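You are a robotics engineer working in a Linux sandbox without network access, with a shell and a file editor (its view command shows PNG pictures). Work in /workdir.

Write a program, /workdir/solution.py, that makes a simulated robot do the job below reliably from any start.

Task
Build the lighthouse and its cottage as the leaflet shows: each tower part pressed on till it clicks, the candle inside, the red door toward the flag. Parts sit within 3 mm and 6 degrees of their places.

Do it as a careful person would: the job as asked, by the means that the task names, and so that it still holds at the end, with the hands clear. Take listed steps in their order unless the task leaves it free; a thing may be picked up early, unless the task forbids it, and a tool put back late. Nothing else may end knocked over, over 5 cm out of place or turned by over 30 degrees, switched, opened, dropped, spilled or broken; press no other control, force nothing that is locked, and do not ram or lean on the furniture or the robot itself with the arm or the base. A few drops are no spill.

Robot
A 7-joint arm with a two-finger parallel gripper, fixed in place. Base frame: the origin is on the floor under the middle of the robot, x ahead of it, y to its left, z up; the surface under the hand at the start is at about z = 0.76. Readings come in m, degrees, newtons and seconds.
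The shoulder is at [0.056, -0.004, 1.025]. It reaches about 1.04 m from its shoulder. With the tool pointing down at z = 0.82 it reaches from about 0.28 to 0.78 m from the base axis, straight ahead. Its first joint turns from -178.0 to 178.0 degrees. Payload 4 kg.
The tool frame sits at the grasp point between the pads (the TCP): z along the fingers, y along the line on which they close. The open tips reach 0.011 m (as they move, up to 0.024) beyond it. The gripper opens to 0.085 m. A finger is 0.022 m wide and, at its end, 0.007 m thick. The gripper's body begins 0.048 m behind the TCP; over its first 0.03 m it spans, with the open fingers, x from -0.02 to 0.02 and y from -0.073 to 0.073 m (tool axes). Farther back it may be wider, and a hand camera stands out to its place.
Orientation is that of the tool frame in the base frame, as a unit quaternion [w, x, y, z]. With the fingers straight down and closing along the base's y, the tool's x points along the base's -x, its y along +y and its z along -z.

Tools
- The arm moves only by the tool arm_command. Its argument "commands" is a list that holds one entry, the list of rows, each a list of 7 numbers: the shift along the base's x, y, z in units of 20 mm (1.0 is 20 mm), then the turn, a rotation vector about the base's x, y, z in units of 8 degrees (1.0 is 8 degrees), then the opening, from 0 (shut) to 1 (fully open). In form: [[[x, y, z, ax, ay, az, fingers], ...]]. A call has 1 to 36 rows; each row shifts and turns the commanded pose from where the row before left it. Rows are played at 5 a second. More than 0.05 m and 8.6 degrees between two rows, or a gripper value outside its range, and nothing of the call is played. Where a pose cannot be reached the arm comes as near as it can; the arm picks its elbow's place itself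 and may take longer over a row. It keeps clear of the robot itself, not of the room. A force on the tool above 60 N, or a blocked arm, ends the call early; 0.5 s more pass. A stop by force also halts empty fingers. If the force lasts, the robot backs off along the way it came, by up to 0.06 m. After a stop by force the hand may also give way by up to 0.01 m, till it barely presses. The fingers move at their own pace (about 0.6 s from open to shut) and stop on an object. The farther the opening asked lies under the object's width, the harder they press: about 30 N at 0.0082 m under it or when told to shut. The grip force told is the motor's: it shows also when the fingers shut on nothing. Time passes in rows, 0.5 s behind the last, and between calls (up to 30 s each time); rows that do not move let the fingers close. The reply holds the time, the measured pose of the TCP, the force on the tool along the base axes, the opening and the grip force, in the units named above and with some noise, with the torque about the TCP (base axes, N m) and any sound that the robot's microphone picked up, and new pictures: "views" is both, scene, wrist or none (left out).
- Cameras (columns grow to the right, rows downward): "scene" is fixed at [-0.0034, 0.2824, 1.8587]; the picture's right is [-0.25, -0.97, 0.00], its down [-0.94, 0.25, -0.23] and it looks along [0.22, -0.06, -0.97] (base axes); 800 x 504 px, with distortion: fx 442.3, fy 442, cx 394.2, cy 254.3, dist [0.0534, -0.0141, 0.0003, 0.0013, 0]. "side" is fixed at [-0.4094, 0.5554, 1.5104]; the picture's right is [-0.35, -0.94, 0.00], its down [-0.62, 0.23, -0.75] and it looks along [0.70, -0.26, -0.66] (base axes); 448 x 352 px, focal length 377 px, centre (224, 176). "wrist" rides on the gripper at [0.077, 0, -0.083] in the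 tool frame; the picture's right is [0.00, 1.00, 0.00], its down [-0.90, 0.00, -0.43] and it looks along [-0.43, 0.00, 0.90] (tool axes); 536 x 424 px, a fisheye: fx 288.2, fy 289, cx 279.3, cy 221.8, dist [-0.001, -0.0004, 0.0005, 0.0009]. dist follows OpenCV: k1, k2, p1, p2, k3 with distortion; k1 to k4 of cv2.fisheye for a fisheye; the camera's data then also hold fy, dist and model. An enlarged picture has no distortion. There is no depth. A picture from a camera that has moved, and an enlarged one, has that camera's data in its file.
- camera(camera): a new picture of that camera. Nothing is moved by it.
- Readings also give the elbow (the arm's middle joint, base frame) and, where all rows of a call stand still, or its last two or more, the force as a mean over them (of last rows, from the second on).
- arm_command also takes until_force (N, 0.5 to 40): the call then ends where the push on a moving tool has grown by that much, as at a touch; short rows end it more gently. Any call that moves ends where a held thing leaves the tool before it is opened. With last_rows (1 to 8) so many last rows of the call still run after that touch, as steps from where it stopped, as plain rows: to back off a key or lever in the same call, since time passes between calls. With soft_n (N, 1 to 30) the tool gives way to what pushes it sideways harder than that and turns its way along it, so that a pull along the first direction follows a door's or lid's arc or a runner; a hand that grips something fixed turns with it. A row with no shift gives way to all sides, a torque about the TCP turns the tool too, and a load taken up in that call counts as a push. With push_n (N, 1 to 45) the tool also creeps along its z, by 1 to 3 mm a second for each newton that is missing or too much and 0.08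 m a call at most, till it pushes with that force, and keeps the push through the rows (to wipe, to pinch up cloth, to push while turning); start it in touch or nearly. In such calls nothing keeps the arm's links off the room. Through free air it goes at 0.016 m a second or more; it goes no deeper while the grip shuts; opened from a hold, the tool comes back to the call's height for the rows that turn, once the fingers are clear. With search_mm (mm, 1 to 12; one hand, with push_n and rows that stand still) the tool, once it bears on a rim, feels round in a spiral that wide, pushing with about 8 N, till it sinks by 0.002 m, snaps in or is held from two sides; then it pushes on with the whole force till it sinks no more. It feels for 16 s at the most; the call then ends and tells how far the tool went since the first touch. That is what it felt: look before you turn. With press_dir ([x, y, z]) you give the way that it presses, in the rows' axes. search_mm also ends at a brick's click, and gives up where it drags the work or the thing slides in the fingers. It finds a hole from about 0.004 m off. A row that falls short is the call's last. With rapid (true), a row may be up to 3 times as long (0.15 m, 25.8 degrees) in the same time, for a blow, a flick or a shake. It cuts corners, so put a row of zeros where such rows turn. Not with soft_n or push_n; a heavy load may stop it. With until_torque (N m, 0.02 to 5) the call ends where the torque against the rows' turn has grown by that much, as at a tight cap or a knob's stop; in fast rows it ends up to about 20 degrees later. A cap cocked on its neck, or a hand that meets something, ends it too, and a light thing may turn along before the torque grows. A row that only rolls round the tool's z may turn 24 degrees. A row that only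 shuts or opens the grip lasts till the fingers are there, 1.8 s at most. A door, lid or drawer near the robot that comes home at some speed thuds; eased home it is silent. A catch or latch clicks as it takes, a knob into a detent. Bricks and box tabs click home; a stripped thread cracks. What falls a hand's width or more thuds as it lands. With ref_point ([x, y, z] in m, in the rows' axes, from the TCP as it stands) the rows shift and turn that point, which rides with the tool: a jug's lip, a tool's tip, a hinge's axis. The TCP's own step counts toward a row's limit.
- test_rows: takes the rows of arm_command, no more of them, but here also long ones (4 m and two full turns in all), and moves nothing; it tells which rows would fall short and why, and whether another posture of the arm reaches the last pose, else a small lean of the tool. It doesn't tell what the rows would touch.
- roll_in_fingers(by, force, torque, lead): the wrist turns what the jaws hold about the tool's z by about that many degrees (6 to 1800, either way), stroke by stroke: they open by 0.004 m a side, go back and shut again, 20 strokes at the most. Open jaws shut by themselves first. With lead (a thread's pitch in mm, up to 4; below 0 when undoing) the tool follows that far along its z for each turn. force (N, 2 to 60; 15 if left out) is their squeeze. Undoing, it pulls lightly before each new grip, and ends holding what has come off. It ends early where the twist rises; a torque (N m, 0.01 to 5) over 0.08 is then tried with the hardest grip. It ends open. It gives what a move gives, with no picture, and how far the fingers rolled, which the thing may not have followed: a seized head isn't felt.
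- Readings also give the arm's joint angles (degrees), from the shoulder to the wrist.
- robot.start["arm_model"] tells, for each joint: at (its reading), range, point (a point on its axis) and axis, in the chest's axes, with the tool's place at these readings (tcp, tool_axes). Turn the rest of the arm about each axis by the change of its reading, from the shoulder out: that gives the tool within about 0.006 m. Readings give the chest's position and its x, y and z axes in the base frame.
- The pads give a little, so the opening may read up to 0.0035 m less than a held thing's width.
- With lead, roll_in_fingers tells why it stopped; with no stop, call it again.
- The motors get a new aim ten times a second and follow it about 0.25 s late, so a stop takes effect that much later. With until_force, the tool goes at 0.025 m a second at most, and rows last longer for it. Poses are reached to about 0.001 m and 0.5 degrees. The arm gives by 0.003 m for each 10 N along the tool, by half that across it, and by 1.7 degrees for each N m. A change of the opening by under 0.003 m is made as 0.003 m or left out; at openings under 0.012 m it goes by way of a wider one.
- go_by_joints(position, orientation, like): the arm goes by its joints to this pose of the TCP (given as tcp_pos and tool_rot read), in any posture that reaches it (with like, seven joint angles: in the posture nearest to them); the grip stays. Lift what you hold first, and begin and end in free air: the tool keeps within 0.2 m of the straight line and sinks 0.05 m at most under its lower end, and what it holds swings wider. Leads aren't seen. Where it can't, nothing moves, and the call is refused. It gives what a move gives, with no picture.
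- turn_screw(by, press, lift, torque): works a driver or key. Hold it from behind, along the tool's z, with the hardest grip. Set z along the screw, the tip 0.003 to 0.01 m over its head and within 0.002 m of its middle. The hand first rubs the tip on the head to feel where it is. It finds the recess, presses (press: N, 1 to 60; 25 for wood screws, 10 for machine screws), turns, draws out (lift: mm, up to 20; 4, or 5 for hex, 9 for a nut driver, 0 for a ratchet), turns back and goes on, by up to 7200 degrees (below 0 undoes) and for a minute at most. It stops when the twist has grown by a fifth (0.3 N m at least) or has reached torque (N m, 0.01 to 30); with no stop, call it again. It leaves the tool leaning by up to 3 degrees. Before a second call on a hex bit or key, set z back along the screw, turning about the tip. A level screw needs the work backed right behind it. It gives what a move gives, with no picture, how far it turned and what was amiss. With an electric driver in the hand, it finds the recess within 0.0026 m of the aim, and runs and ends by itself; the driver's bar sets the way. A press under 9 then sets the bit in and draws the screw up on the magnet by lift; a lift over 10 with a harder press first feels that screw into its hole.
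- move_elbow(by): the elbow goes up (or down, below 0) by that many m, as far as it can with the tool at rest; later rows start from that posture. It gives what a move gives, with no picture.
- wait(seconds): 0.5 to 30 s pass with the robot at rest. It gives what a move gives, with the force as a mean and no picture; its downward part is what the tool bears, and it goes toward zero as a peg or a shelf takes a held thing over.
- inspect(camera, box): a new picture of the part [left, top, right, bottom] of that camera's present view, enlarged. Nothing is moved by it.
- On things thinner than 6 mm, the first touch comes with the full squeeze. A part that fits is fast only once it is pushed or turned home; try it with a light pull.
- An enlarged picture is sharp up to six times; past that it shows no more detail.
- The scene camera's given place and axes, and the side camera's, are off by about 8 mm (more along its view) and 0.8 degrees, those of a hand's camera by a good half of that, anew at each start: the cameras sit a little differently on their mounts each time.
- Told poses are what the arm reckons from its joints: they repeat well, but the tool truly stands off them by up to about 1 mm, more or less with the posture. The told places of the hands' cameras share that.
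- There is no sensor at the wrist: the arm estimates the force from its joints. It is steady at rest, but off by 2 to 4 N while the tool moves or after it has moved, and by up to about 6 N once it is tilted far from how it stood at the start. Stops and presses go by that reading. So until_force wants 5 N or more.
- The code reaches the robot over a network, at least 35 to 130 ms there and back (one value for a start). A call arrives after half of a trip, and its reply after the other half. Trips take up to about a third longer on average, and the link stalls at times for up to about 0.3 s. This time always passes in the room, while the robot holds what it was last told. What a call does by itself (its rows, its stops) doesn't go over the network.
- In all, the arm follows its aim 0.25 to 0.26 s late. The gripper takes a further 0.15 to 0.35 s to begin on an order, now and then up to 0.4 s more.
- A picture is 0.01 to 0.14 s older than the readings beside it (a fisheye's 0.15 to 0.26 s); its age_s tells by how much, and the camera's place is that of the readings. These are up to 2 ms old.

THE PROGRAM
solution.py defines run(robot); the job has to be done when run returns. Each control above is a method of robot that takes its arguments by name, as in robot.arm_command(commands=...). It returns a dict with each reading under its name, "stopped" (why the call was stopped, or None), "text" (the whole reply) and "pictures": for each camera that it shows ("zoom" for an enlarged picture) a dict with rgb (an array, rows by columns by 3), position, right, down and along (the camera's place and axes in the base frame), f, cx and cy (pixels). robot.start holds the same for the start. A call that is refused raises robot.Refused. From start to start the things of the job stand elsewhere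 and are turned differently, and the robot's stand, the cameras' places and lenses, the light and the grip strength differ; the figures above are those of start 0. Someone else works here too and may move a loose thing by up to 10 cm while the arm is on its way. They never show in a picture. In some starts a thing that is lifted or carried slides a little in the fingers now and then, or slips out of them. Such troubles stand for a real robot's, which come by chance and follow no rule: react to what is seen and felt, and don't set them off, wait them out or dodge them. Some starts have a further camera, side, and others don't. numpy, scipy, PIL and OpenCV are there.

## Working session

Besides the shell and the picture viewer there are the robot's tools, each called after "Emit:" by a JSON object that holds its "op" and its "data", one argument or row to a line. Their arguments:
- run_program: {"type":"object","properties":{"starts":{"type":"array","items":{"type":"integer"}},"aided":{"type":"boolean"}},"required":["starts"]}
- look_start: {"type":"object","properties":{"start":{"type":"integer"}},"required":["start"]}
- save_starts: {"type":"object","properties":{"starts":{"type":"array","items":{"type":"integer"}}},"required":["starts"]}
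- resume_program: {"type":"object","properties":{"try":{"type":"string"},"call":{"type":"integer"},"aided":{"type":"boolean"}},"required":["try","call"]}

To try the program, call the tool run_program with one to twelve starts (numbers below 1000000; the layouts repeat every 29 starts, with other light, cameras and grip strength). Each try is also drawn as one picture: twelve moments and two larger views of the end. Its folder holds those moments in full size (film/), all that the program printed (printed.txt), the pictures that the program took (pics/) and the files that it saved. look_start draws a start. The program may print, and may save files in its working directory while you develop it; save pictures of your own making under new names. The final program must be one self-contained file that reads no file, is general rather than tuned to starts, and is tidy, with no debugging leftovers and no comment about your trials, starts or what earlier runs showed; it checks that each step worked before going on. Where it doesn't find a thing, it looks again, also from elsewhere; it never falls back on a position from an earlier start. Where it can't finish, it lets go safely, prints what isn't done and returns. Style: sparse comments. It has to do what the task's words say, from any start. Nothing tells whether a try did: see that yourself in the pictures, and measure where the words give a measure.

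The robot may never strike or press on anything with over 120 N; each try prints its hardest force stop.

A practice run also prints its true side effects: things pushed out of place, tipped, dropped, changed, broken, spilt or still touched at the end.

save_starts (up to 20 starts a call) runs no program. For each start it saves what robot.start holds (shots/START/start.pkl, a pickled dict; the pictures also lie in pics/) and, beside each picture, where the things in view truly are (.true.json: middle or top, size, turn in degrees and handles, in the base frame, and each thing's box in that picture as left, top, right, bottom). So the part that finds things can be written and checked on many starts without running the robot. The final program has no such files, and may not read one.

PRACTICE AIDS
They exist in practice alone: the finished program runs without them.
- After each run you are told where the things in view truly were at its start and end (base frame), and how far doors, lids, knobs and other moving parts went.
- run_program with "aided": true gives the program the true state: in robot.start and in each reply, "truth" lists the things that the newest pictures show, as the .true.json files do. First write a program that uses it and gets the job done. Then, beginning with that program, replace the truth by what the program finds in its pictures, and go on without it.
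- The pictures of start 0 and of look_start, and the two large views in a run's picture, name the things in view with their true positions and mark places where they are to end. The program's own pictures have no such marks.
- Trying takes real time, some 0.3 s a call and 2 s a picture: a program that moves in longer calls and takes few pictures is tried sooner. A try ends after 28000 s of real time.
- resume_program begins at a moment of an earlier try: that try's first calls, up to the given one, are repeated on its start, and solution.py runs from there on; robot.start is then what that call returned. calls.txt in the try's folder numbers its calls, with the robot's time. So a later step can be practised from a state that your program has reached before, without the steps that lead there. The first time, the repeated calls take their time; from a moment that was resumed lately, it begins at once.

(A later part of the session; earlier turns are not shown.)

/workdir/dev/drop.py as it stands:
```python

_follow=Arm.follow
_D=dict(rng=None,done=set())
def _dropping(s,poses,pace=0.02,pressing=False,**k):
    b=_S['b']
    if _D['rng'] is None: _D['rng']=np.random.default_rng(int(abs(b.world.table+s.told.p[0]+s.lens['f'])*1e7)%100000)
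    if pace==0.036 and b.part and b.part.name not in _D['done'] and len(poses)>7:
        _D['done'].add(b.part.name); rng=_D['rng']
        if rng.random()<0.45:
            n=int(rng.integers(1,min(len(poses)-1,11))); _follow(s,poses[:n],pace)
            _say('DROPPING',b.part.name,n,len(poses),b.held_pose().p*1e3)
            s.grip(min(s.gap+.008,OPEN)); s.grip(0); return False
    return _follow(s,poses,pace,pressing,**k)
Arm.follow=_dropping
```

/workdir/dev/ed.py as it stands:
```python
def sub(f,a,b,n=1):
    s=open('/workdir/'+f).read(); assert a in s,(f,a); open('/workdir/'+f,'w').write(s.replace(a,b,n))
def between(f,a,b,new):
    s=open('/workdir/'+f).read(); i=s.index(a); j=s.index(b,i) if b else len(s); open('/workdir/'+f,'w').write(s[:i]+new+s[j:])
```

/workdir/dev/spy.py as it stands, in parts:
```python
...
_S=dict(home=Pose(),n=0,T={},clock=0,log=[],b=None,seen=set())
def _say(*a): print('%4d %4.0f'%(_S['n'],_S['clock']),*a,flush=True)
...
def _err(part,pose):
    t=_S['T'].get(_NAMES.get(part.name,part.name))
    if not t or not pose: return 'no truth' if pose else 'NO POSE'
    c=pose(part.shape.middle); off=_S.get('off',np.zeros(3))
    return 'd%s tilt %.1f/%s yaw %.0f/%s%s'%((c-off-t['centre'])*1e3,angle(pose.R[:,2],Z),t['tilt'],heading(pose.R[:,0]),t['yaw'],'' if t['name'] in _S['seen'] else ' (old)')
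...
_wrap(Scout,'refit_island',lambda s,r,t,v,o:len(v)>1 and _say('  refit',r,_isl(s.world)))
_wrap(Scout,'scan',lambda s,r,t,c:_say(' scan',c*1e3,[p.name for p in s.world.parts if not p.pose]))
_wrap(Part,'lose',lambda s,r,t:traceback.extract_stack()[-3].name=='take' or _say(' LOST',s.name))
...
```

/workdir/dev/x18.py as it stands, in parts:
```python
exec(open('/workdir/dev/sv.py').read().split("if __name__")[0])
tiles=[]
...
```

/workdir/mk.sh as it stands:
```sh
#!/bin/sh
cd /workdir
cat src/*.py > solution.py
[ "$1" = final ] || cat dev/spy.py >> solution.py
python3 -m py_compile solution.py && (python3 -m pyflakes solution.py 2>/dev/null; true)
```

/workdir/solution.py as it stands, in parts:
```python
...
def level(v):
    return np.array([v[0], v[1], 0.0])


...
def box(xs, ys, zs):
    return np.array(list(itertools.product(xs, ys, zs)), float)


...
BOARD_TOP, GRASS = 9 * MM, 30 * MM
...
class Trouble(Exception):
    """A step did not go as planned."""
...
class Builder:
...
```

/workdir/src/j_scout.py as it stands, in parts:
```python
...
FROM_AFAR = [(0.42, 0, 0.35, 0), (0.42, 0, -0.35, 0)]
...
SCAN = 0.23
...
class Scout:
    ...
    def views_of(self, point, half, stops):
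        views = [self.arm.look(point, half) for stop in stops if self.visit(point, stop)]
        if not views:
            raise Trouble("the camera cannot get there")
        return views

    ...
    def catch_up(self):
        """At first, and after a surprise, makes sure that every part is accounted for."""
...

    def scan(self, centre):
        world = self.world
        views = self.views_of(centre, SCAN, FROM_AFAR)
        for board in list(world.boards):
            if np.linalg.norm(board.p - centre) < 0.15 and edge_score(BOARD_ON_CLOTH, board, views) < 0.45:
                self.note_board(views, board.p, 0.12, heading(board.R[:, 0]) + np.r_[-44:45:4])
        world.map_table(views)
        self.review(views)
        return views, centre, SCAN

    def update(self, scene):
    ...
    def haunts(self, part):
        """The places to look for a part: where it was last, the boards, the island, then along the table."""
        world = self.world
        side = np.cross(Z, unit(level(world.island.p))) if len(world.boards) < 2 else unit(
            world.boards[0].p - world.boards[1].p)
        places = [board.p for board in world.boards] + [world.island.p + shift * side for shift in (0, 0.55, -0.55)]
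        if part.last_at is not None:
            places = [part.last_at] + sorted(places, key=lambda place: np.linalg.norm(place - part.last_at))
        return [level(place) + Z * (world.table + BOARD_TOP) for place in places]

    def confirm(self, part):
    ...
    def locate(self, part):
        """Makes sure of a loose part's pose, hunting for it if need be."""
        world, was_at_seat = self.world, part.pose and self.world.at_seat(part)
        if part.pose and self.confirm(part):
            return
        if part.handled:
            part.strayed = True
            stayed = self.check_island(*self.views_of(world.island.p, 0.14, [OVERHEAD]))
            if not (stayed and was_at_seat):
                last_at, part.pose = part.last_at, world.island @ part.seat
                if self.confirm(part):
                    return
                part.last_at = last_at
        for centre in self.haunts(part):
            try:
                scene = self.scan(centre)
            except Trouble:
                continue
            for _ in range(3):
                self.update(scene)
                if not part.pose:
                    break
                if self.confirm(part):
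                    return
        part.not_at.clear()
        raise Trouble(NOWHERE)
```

View /workdir/pics/a.png

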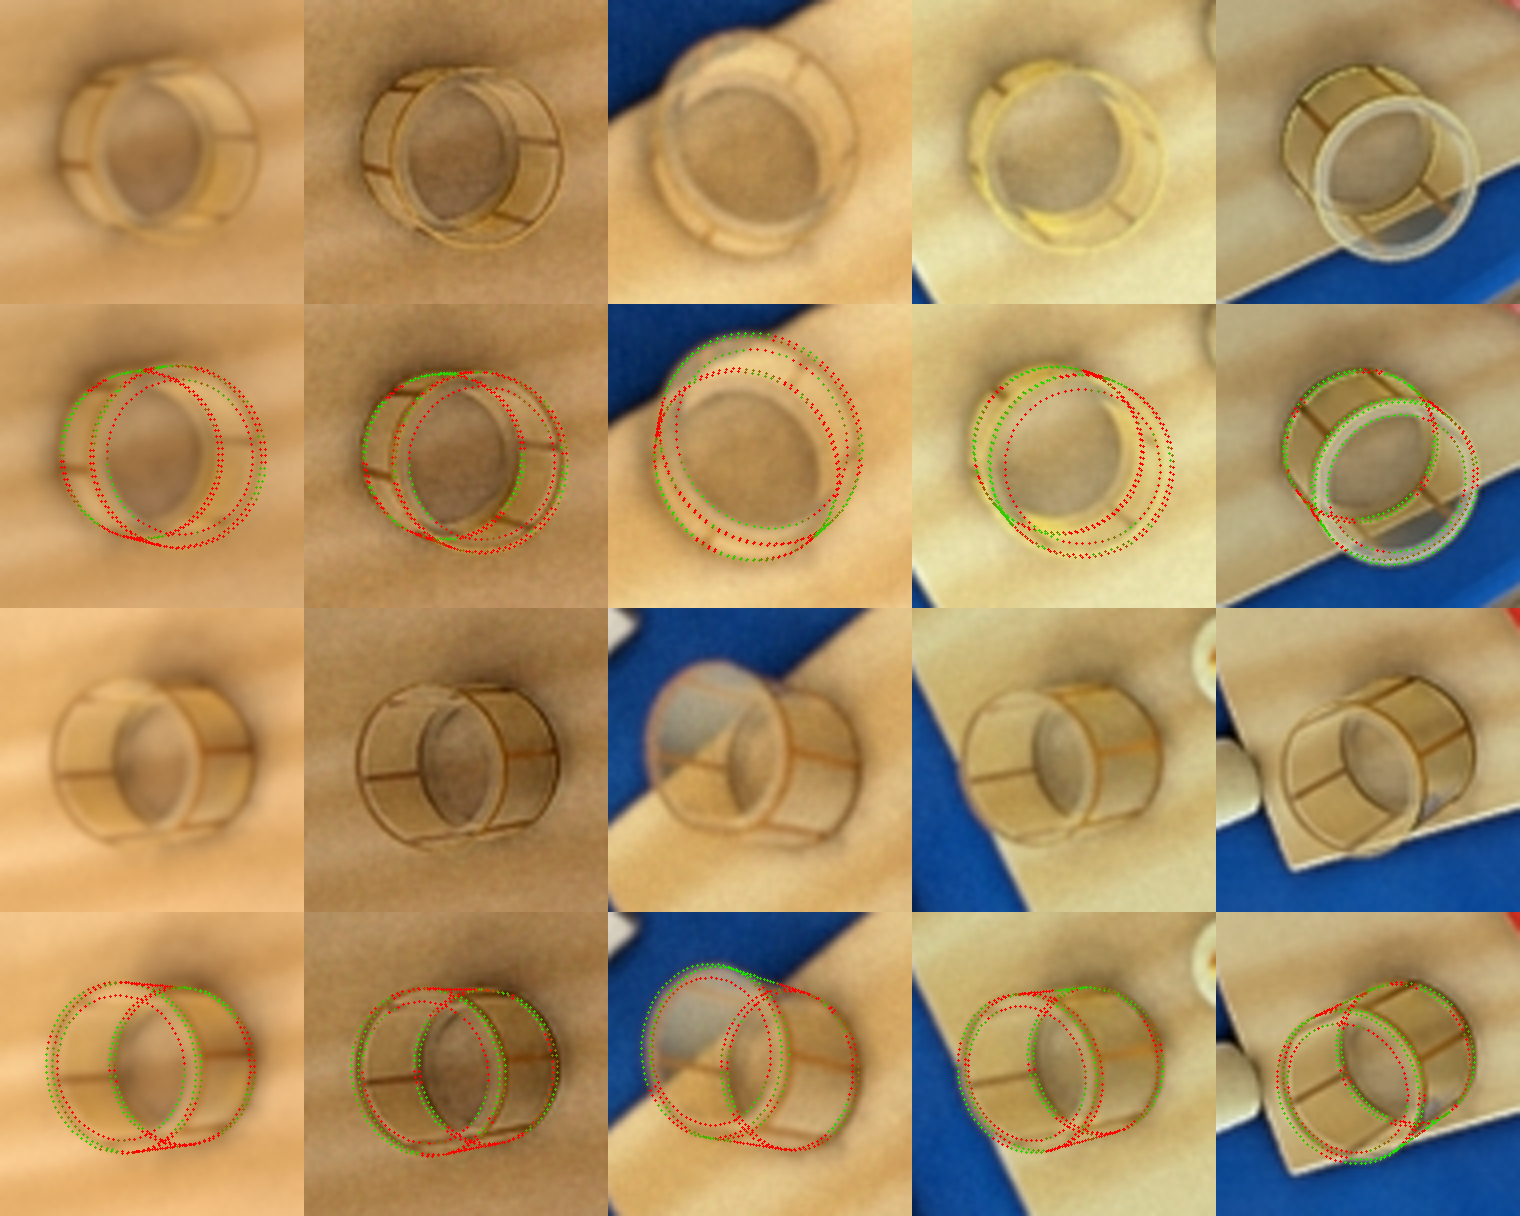

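```bash
cd /workdir && cat > /tmp/e.py <<'E'
import sys; sys.path.insert(0,'/workdir/dev')
from ed import *
f='src/j_scout.py'
sub(f,'''    def scan(self, centre):
        world = self.world
        views = self.views_of(centre, SCAN, FROM_AFAR)
''','''    def scan(self, centre, scale=1.0):
        world = self.world
        views = self.views_of(centre, SCAN * scale, np.multiply(FROM_AFAR, [scale, 1, 1, 1]))
''')
sub(f,'''        return views, centre, SCAN
''','''        return views, centre, SCAN * scale
''')
sub(f,'''        """The places to look for a part: where it was last, the boards, the island, then along the table."""
''','''        """The (centre, scale) of the scans for a part: where it was last, the boards, the island, along the table,
        and then the boards again from closer."""
''')
sub(f,'''        return [level(place) + Z * (world.table + BOARD_TOP) for place in places]
''','''        quarters = box([-0.07, 0.07], [-0.06, 0.06], [0])
        return ([(level(place) + Z * (world.table + BOARD_TOP), 1.0) for place in places]
                + [(place, 0.55) for board in world.boards for place in board(quarters)])
''')
sub(f,'''        for centre in self.haunts(part):
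            try:
                scene = self.scan(centre)
''','''        for centre, scale in self.haunts(part):
            try:
                scene = self.scan(centre, scale)
''')
sub('dev/spy.py','''lambda s,r,t,c:_say(' scan',c*1e3,''','''lambda s,r,t,c,k=1:_say(' scan',k,c*1e3,''')
E
python3 /tmp/e.py; cat > dev/blind.py <<'E'

# dev: far views miss the true lantern; stop once it has been hunted for
_so=sightings_of
def sightings_of(part,views,centre,half,world,thorough=True):
    r=_so(part,views,centre,half,world,thorough); t=_S['T'].get('clear lantern')
    if part.name=='lantern' and half>.2 and t: r=[f for f in r if np.linalg.norm(f[1](part.shape.middle)-t['centre'])>.05]
    if part.name=='lantern' and .05<half<.2 and r: _say('  near best %.2f'%r[0][0],_err(part,r[0][1]))
    return r
def build(s,part):
    s.scout.catch_up(); raise Trouble('enough')
Builder.build=build
E
./mk.sh && cat dev/blind.py >> solution.py && python3 -m py_compile solution.py && awk 'length>120' src/*.py
```

```text
(no output)
```

Emit:
{"op": "run_program", "data": {
  "starts": [2002,2154,769,2080],
  "aided": true
}}

```text
start 2002: the program ran to its end; ended at 308 s after 115 calls; force stops 0; side effects: none; picture: runs/061_start2002/film.png
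truly, at the start (base frame, m): rocky island middle [0.479, 0.396, 0.78], turned -37.0 degrees; battery candle middle [0.66, 0.108, 0.785], turned 155.0 degrees; white cottage middle [0.689, 0.198, 0.787], turned -149.0 degrees; blue cottage roof middle [0.724, 0.036, 0.782], turned 50.0 degrees; yellow flag pole middle [0.791, 0.105, 0.77], turned 72.0 degrees; large white storey middle [0.351, 0.623, 0.788], turned -43.0 degrees; large red storey middle [0.198, 0.643, 0.788], turned 170.0 degrees; small white storey middle [0.161, 0.722, 0.788], turned -149.0 degrees; small red storey middle [0.298, 0.467, 0.787], turned -80.0 degrees; blue gallery middle [0.175, 0.529, 0.779], turned -133.0 degrees; clear lantern middle [0.717, 0.287, 0.788], turned 13.0 degrees; red dome middle [0.587, 0.12, 0.788], turned -135.0 degrees
truly, at the end (base frame, m): rocky island middle [0.479, 0.396, 0.78], turned -37.0 degrees; battery candle middle [0.66, 0.108, 0.785], turned 155.0 degrees; white cottage middle [0.689, 0.198, 0.787], turned -149.0 degrees; blue cottage roof middle [0.724, 0.036, 0.782], turned 50.0 degrees; yellow flag pole middle [0.791, 0.105, 0.77], turned 72.0 degrees; large white storey middle [0.351, 0.623, 0.788], turned -43.0 degrees; large red storey middle [0.198, 0.643, 0.788], turned 170.0 degrees; small white storey middle [0.161, 0.722, 0.788], turned -149.0 degrees; small red storey middle [0.298, 0.467, 0.787], turned -80.0 degrees; blue gallery middle [0.175, 0.529, 0.779], turned -133.0 degrees; clear lantern middle [0.717, 0.287, 0.788], turned 13.0 degrees; red dome middle [0.587, 0.12, 0.788], turned -135.0 degrees; cottage board middle [0.691, 0.175, 0.775], turned -45.0 degrees; striped menu card middle [0.941, 0.229, 0.799], turned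 -76.0 degrees; lighthouse leaflet middle [0.664, 0.566, 0.893], turned -45.0 degrees; wrapped lifebuoy biscuit middle [0.993, 0.376, 0.831], turned -77.0 degrees

start 2154: the program ran to its end; ended at 476 s after 174 calls; force stops 0; side effects: none; picture: runs/061_start2154/film.png
truly, at the start (base frame, m): rocky island middle [0.369, 0.513, 0.78], turned -47.0 degrees; battery candle middle [0.613, 0.242, 0.785], turned -54.0 degrees; white cottage middle [0.553, 0.432, 0.787], turned -65.0 degrees; blue cottage roof middle [0.643, 0.165, 0.781], turned -104.0 degrees; yellow flag pole middle [0.629, 0.362, 0.77], turned 92.0 degrees; large white storey middle [0.26, 0.709, 0.788], turned -42.0 degrees; large red storey middle [0.016, 0.717, 0.788], turned -65.0 degrees; small white storey middle [0.161, 0.783, 0.788], turned 101.0 degrees; small red storey middle [0.208, 0.612, 0.788], turned 124.0 degrees; blue gallery middle [0.116, 0.656, 0.781], turned 122.0 degrees; clear lantern middle [0.533, 0.314, 0.788], turned 36.0 degrees; red dome middle [0.502, 0.206, 0.788], turned 1.0 degrees
truly, at the end (base frame, m): rocky island middle [0.369, 0.513, 0.78], turned -47.0 degrees; battery candle middle [0.613, 0.242, 0.785], turned -54.0 degrees; white cottage middle [0.553, 0.432, 0.787], turned -65.0 degrees; blue cottage roof middle [0.643, 0.165, 0.781], turned -104.0 degrees; yellow flag pole middle [0.629, 0.362, 0.77], turned 92.0 degrees; large white storey middle [0.26, 0.709, 0.788], turned -42.0 degrees; large red storey middle [0.016, 0.717, 0.788], turned -65.0 degrees; small white storey middle [0.161, 0.783, 0.788], turned 101.0 degrees; small red storey middle [0.208, 0.612, 0.788], turned 124.0 degrees; blue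 gallery middle [0.116, 0.656, 0.781], turned 122.0 degrees; clear lantern middle [0.533, 0.314, 0.788], turned 36.0 degrees; red dome middle [0.502, 0.206, 0.788], turned 1.0 degrees; cottage board middle [0.561, 0.283, 0.775], turned -49.0 degrees; striped menu card middle [0.835, 0.335, 0.799], turned -76.0 degrees; lighthouse leaflet middle [0.558, 0.672, 0.893], turned -45.0 degrees; wrapped whale biscuit middle [0.912, 0.368, 0.831], turned -74.0 degrees

start 769: the program ran to its end; ended at 448 s after 154 calls; force stops 0; side effects: none; picture: runs/061_start769/film.png
truly, at the start (base frame, m): rocky island middle [0.463, 0.439, 0.78], turned -38.0 degrees; battery candle middle [0.667, 0.255, 0.785], turned 140.0 degrees; white cottage middle [0.719, 0.09, 0.787], turned -37.0 degrees; blue cottage roof middle [0.758, 0.15, 0.782], turned 117.0 degrees; yellow flag pole middle [0.785, 0.232, 0.773], turned -22.0 degrees; large white storey middle [0.366, 0.617, 0.788], turned -101.0 degrees; large red storey middle [0.131, 0.715, 0.788], turned 77.0 degrees; small white storey middle [0.191, 0.577, 0.786], turned -87.0 degrees; small red storey middle [0.257, 0.523, 0.786], turned -111.0 degrees; blue gallery middle [0.259, 0.662, 0.781], turned -79.0 degrees; clear lantern middle [0.624, 0.296, 0.788], turned -150.0 degrees; red dome middle [0.631, 0.149, 0.788], turned -8.0 degrees; tower board middle [0.259, 0.694, 0.764], turned -42.0 degrees
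truly, at the end (base frame, m): rocky island middle [0.463, 0.439, 0.78], turned -38.0 degrees; battery candle middle [0.667, 0.255, 0.785], turned 140.0 degrees; white cottage middle [0.719, 0.09, 0.787], turned -37.0 degrees; blue cottage roof middle [0.758, 0.15, 0.782], turned 117.0 degrees; yellow flag pole middle [0.785, 0.232, 0.773], turned -22.0 degrees; large white storey middle [0.366, 0.617, 0.788], turned -101.0 degrees; large red storey middle [0.131, 0.715, 0.788], turned 77.0 degrees; small white storey middle [0.191, 0.577, 0.786], turned -87.0 degrees; small red storey middle [0.257, 0.523, 0.786], turned -111.0 degrees; blue gallery middle [0.259, 0.662, 0.781], turned -79.0 degrees; clear lantern middle [0.624, 0.296, 0.788], turned -150.0 degrees; red dome middle [0.631, 0.149, 0.788], turned -8.0 degrees; cottage board middle [0.687, 0.232, 0.775], turned -46.0 degrees; striped menu card middle [0.941, 0.3, 0.799], turned -76.0 degrees; lighthouse leaflet middle [0.664, 0.636, 0.893], turned -45.0 degrees

start 2080: the program ran to its end; ended at 518 s after 178 calls; force stops 0; side effects: none; picture: runs/061_start2080/film.png
truly, at the start (base frame, m): rocky island middle [0.419, 0.288, 0.78], turned -137.0 degrees; battery candle middle [0.781, 0.104, 0.785], turned 24.0 degrees; white cottage middle [0.624, 0.112, 0.787], turned 141.0 degrees; blue cottage roof middle [0.722, -0.074, 0.78], turned -31.0 degrees; yellow flag pole middle [0.756, 0.205, 0.764], turned 35.0 degrees; large white storey middle [0.324, 0.46, 0.788], turned 67.0 degrees; large red storey middle [0.099, 0.549, 0.788], turned 56.0 degrees; small white storey middle [0.157, 0.639, 0.786], turned 128.0 degrees; small red storey middle [0.147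, 0.416, 0.788], turned -158.0 degrees; blue gallery middle [0.222, 0.503, 0.781], turned -48.0 degrees; clear lantern middle [0.582, 0.164, 0.788], turned 35.0 degrees; red dome middle [0.588, 0.05, 0.788], turned 120.0 degrees; lighthouse leaflet middle [0.629, 0.46, 0.893], turned -45.0 degrees; cottage board middle [0.655, 0.069, 0.775], turned -45.0 degrees
truly, at the end (base frame, m): rocky island middle [0.419, 0.288, 0.78], turned -137.0 degrees; battery candle middle [0.781, 0.104, 0.785], turned 24.0 degrees; white cottage middle [0.624, 0.112, 0.787], turned 141.0 degrees; blue cottage roof middle [0.722, -0.074, 0.78], turned -31.0 degrees; yellow flag pole middle [0.756, 0.205, 0.764], turned 35.0 degrees; large white storey middle [0.324, 0.46, 0.788], turned 67.0 degrees; large red storey middle [0.099, 0.549, 0.788], turned 56.0 degrees; small white storey middle [0.157, 0.639, 0.786], turned 128.0 degrees; small red storey middle [0.147, 0.416, 0.788], turned -158.0 degrees; blue gallery middle [0.222, 0.503, 0.781], turned -48.0 degrees; clear lantern middle [0.582, 0.164, 0.788], turned 35.0 degrees; red dome middle [0.588, 0.05, 0.788], turned 120.0 degrees; cottage board middle [0.655, 0.069, 0.775], turned -45.0 degrees; lighthouse leaflet middle [0.629, 0.46, 0.893], turned -45.0 degrees; striped menu card middle [0.906, 0.123, 0.799], turned -76.0 degrees
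```

```bash
cd /workdir && for d in runs/061_*; do echo "== $d"; grep -v "LOST lantern\|Not in place\|^$\|FINAL" $d/printed.txt | cut -c1-150; done
```

```text
== runs/061_start2002
  18   23 gauge True [ 0.6 -0.2  0.1] 0.2 cast [ 1.6 -0.2] mount [0.1 0.1 0.1] [-1.7 -0.9 -0.4]
  33   41 survey 54s boards 2 holder True missing []
  39   81  confirm gallery True d[ 0.3  0.3 -0.8] tilt 19.5/20 yaw -2/-133.0 0.44
  45   92  confirm lantern False NO POSE 
  51  100  scan 1.0 [608.8  35.8 769.1] ['lantern']
  57  121  confirm lantern False NO POSE 
  59  139  UNTWIST [ 16.  21.   0.  59.   0. 100.  -2.]
  65  144  scan 1.0 [691.2 176.6 769.1] ['lantern']
  71  163  scan 1.0 [859.8  -1.6 769.1] ['lantern']
  77  184  scan 1.0 [479.6 395.8 769.1] ['lantern']
  83  205  scan 1.0 [255.7 631.7 769.1] ['lantern']
  89  226  scan 1.0 [ 99.3 793.2 769.1] ['lantern']
  95  247  confirm lantern False NO POSE 
  97  266  UNTWIST [82. 20. -1. 60.  0. 99. -7.]
 103  274  confirm lantern False NO POSE 
 109  297  scan 0.55 [783.1 169.7 769.2] ['lantern']
 109  297   near best 0.56 d[-1.2  2.1 -0.6] tilt 0.6/0 yaw -0/13.0
 115  308  confirm lantern True d[-0.3  1.4  0.2] tilt 0.5/0 yaw -0/13.0 0.59
Stopped, enough.
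0 of 11 parts are in place and 0 joints have clicked.
 115  308 END cpu 179 ['cottage', 'flag', 'roof', 'large white storey', 'large red storey', 'small white storey', 'small red storey', 'gallery', 'cand
== runs/061_start2080
  17   22 gauge True [-0.8 -1.   0.6] -0.2 cast [-1.5 -4. ] mount [-0.2  0.  -0. ] [-1.2  4.6  6.9]
  31   43  UNTWIST [84. 20. -1. 61.  0. 99. -7.]
  34   46 survey 58s boards 2 holder True missing []
  40   85  confirm roof True d[ 0.8  0.5 -0.4] tilt 12.3/12 yaw 149/-31.0 0.42
  46   95  confirm lantern False NO POSE 
  52  104  scan 1.0 [585.3 -86.5 769.6] ['lantern']
  58  124  confirm lantern False NO POSE 
  64  145  confirm lantern False NO POSE 
  70  165  scan 1.0 [655.6  67.6 769.6] ['lantern']
  76  190  confirm lantern False NO POSE 
  82  217  confirm lantern False NO POSE 
  88  243  confirm lantern False NO POSE 
  94  250  scan 1.0 [ 806.  -103.   769.6] ['lantern']
 100  271  confirm lantern False NO POSE 
 106  293  scan 1.0 [418.2 287.  769.6] ['lantern']
 111  314  UNTWIST [84. 20. -1. 61.  0. 99. -8.]
 114  317  scan 1.0 [223.3 502.3 769.6] ['lantern']
 120  340  confirm lantern False NO POSE 
 126  366  confirm lantern False NO POSE 
 132  390  scan 1.0 [ 30.3 677.  769.6] ['lantern']
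 138  410  confirm lantern False NO POSE 
 144  434  confirm lantern False NO POSE 
 146  455  UNTWIST [85. 20. -1. 61.  0. 99. -7.]
 152  464  confirm lantern False NO POSE 
 154  474  UNTWIST [87. 20. -1. 60.  0. 99. -7.]
 160  482  scan 0.55 [747.5  60.4 769.2] ['lantern']
 160  482   near best 0.18 d[ 31.9 -96.8   2.8] tilt 9.2/0 yaw 2/35.0
 160  482   near best 0.16 d[148.2  27.2  -6.6] tilt 86.2/0 yaw 135/35.0
 166  495  scan 0.55 [662.5 -24.3 769.2] ['lantern']
 166  495   near best 0.13 d[177.4 -64.4  13.2] tilt 19.5/0 yaw 2/35.0
 166  495   near best 0.22 d[ 216.9 -169.    -1.7] tilt 93.3/0 yaw -135/35.0
 172  507  scan 0.55 [648.7 159.6 769.2] ['lantern']
 172  507   near best 0.58 d[ 0.9 -0.1 -0.2] tilt 0.5/0 yaw -0/35.0
 178  518  confirm lantern True d[ 0.6 -0.  -0.1] tilt 0.3/0 yaw -0/35.0 0.59
Stopped, enough.
0 of 11 parts are in place and 0 joints have clicked.
 178  518 END cpu 299 ['cottage', 'flag', 'roof', 'large white storey', 'large red storey', 'small white storey', 'small red storey', 'gallery', 'cand
== runs/061_start2154
  17   22 gauge True [ 0.5 -0.8  0.4] -0.0 cast [ 1.4 -3.3] mount [-0.2 -0.2 -0. ] [-0.4 -4.2 -4.4]
  32   39 survey 57s boards 2 holder True missing []
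  38   79  confirm gallery True d[0.3 1.2 0.2] tilt 0.2/0 yaw -0/122.0 0.47
  44   89  confirm lantern False NO POSE 
  50   97  scan 1.0 [455.1 421.6 769.4] ['lantern']
  56  116  scan 1.0 [369.5 512.2 769.4] ['lantern']
  62  137  confirm lantern False NO POSE 
  64  159  UNTWIST [ 78.  21.  -1.  59.   0. 100.  -7.]
  70  165  scan 1.0 [562.  283.1 769.4] ['lantern']
  76  188  confirm lantern False NO POSE 
  82  213  confirm lantern False NO POSE 
  88  238  confirm lantern False NO POSE 
  94  247  scan 1.0 [163.6 715.5 769.4] ['lantern']
 100  270  confirm lantern False NO POSE 
 106  294  confirm lantern False NO POSE 
 112  318  confirm lantern False NO POSE 
 118  328  scan 1.0 [742.2 107.7 769.4] ['lantern']
 124  351  scan 1.0 [ -3.1 916.7 769.4] ['lantern']
 126  369  UNTWIST [86. 21. -1. 60.  0. 99. -7.]
 132  377  confirm lantern False NO POSE 
 138  397  scan 0.55 [255.8 713.3 770.1] ['lantern']
 138  397   near best 0.19 d[-279.5  273.3   -2.8] tilt 26.9/0 yaw -0/36.0
 138  397   near best 0.17 d[-233.9  321.3   -5. ] tilt 89.5/0 yaw -132/36.0
 144  409  scan 0.55 [175.4 624.1 770.1] ['lantern']
 144  409   near best 0.27 d[-476.3  381.8   28.9] tilt 44.8/0 yaw 11/36.0
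 144  409   near best 0.28 d[-231.9  184.4   26.9] tilt 93.5/0 yaw -43/36.0
 150  425  confirm lantern False NO POSE 
 150  425   near best 0.27 d[-476.3  381.8   28.9] tilt 44.8/0 yaw 11/36.0
 150  425   near best 0.19 d[-237.7  318.3   -5.3] tilt 89.7/0 yaw -132/36.0
 156  440  scan 0.55 [151.8 807.  770.1] ['lantern']
 156  440   near best 0.31 d[-401.1  365.8   18.8] tilt 32.8/0 yaw -4/36.0
 156  440   near best 0.16 d[-516.   465.5   -0.9] tilt 92.9/0 yaw 48/36.0
 162  452  scan 0.55 [ 71.4 717.8 770.1] ['lantern']
 162  452   near best 0.13 d[-389.3  288.     8.5] tilt 25.8/0 yaw 3/36.0
 162  452   near best 0.22 d[-444.   282.8   -3.6] tilt 92.6/0 yaw 138/36.0
 168  465  scan 0.55 [653.4 270.5 769.6] ['lantern']
 168  465   near best 0.53 d[-1.2  0.9 -1. ] tilt 0.8/0 yaw 0/36.0
 174  476  confirm lantern True d[-0.   1.8 -0.7] tilt 0.3/0 yaw -0/36.0 0.59
Stopped, enough.
0 of 11 parts are in place and 0 joints have clicked.
 174  476 END cpu 276 ['cottage', 'flag', 'roof', 'large white storey', 'large red storey', 'small white storey', 'small red storey', 'gallery', 'cand
== runs/061_start769
  17   23 gauge True [ 1.1 -0.9  0. ] -0.2 cast [-6.3  4.8] mount [-0.3 -0.1 -0. ] [-3.5  2.5 -4.4]
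  32   42 survey 52s boards 2 holder True missing []
  38   80  confirm lantern False NO POSE 
  44   88  LOST candle
  44   88  scan 1.0 [494.3 552.9 769. ] ['candle', 'lantern']
  50  114  confirm lantern False NO POSE 
  56  139  confirm lantern False NO POSE 
  62  166  confirm lantern False NO POSE 
  68  174  scan 1.0 [464.1 438.1 769. ] ['candle', 'lantern']
  74  201  confirm lantern False NO POSE 
  80  227  scan 1.0 [259.8 694.9 769. ] ['candle', 'lantern']
  86  252  scan 1.0 [687.5 232.5 769. ] ['candle', 'lantern']
  92  279  scan 1.0 [ 90.7 841.9 769. ] ['lantern']
  94  295  UNTWIST [80. 20. -1. 60.  0. 99. -7.]
 100  302  confirm lantern False NO POSE 
 106  325  confirm lantern False NO POSE 
 112  349  confirm lantern False NO POSE 
 118  359  scan 1.0 [837.6  34.3 769. ] ['lantern']
 124  377  scan 0.55 [779.3 224.4 768.7] ['lantern']
 124  377   near best 0.37 d[  19.9 -131.3    4.9] tilt 38.2/0 yaw -9/-150.0
 124  377   near best 0.25 d[283.6  53.2   1.6] tilt 31.4/0 yaw 0/-150.0
 130  393  confirm lantern False NO POSE 
 130  393   near best 0.37 d[  19.9 -131.3    4.9] tilt 38.2/0 yaw -9/-150.0
 130  393   near best 0.14 d[  36.8 -189.     2.9] tilt 16.2/0 yaw -2/-150.0
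 136  408  scan 0.55 [693.4 140.5 768.7] ['lantern']
 136  408   near best 0.16 d[ 13.5 -27.9  10. ] tilt 26.4/0 yaw -3/-150.0
 136  408   near best 0.28 d[ -60.8 -135.    -0.5] tilt 93.5/0 yaw 134/-150.0
 142  423  confirm lantern False NO POSE 
 142  423   near best 0.16 d[ 13.5 -27.9  10. ] tilt 26.4/0 yaw -3/-150.0
 142  423   near best 0.20 d[ 204.9 -139.    -4.8] tilt 89.8/0 yaw -136/-150.0
 148  437  scan 0.55 [681.5 324.5 768.7] ['lantern']
 148  437   near best 0.57 d[-1.1  1.2 -0.5] tilt 0.3/0 yaw -0/-150.0
 154  448  confirm lantern True d[-0.8  1.3  0. ] tilt 0.3/0 yaw -0/-150.0 0.61
Stopped, enough.
0 of 11 parts are in place and 0 joints have clicked.
 154  448 END cpu 268 ['cottage', 'flag', 'roof', 'large white storey', 'large red storey', 'small white storey', 'small red storey', 'gallery', 'cand
```

```bash
cd /workdir && cp -r src src_bak11 && ./mk.sh && cat dev/drop.py >> solution.py && python3 -m py_compile solution.py; cat dev/chk.py
```

```text
import glob,sys,re
for d in sorted(sum([glob.glob(f'runs/{r}_*') for r in sys.argv[1:]],[])):
    t=open(d+'/printed.txt').read()
    c=lambda k:len(re.findall(k,t))
    print(d[5:],'snap',c('snap'),'pop',c('pop'),'thud',c('thud'),'trouble',c('TROUBLE in attempt'),'lost',c('LOST'),'untwist',c('UNTWIST'),'mend',c('MEND'),'feel',c('FEEL'),'restage',c('RESTAGED'),'|',re.findall(r'Stopped.*|Not in.*|In place.*|Traceback',t))
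    if m:=re.search('FINAL(.*)',t): print('     ',m[1])
```

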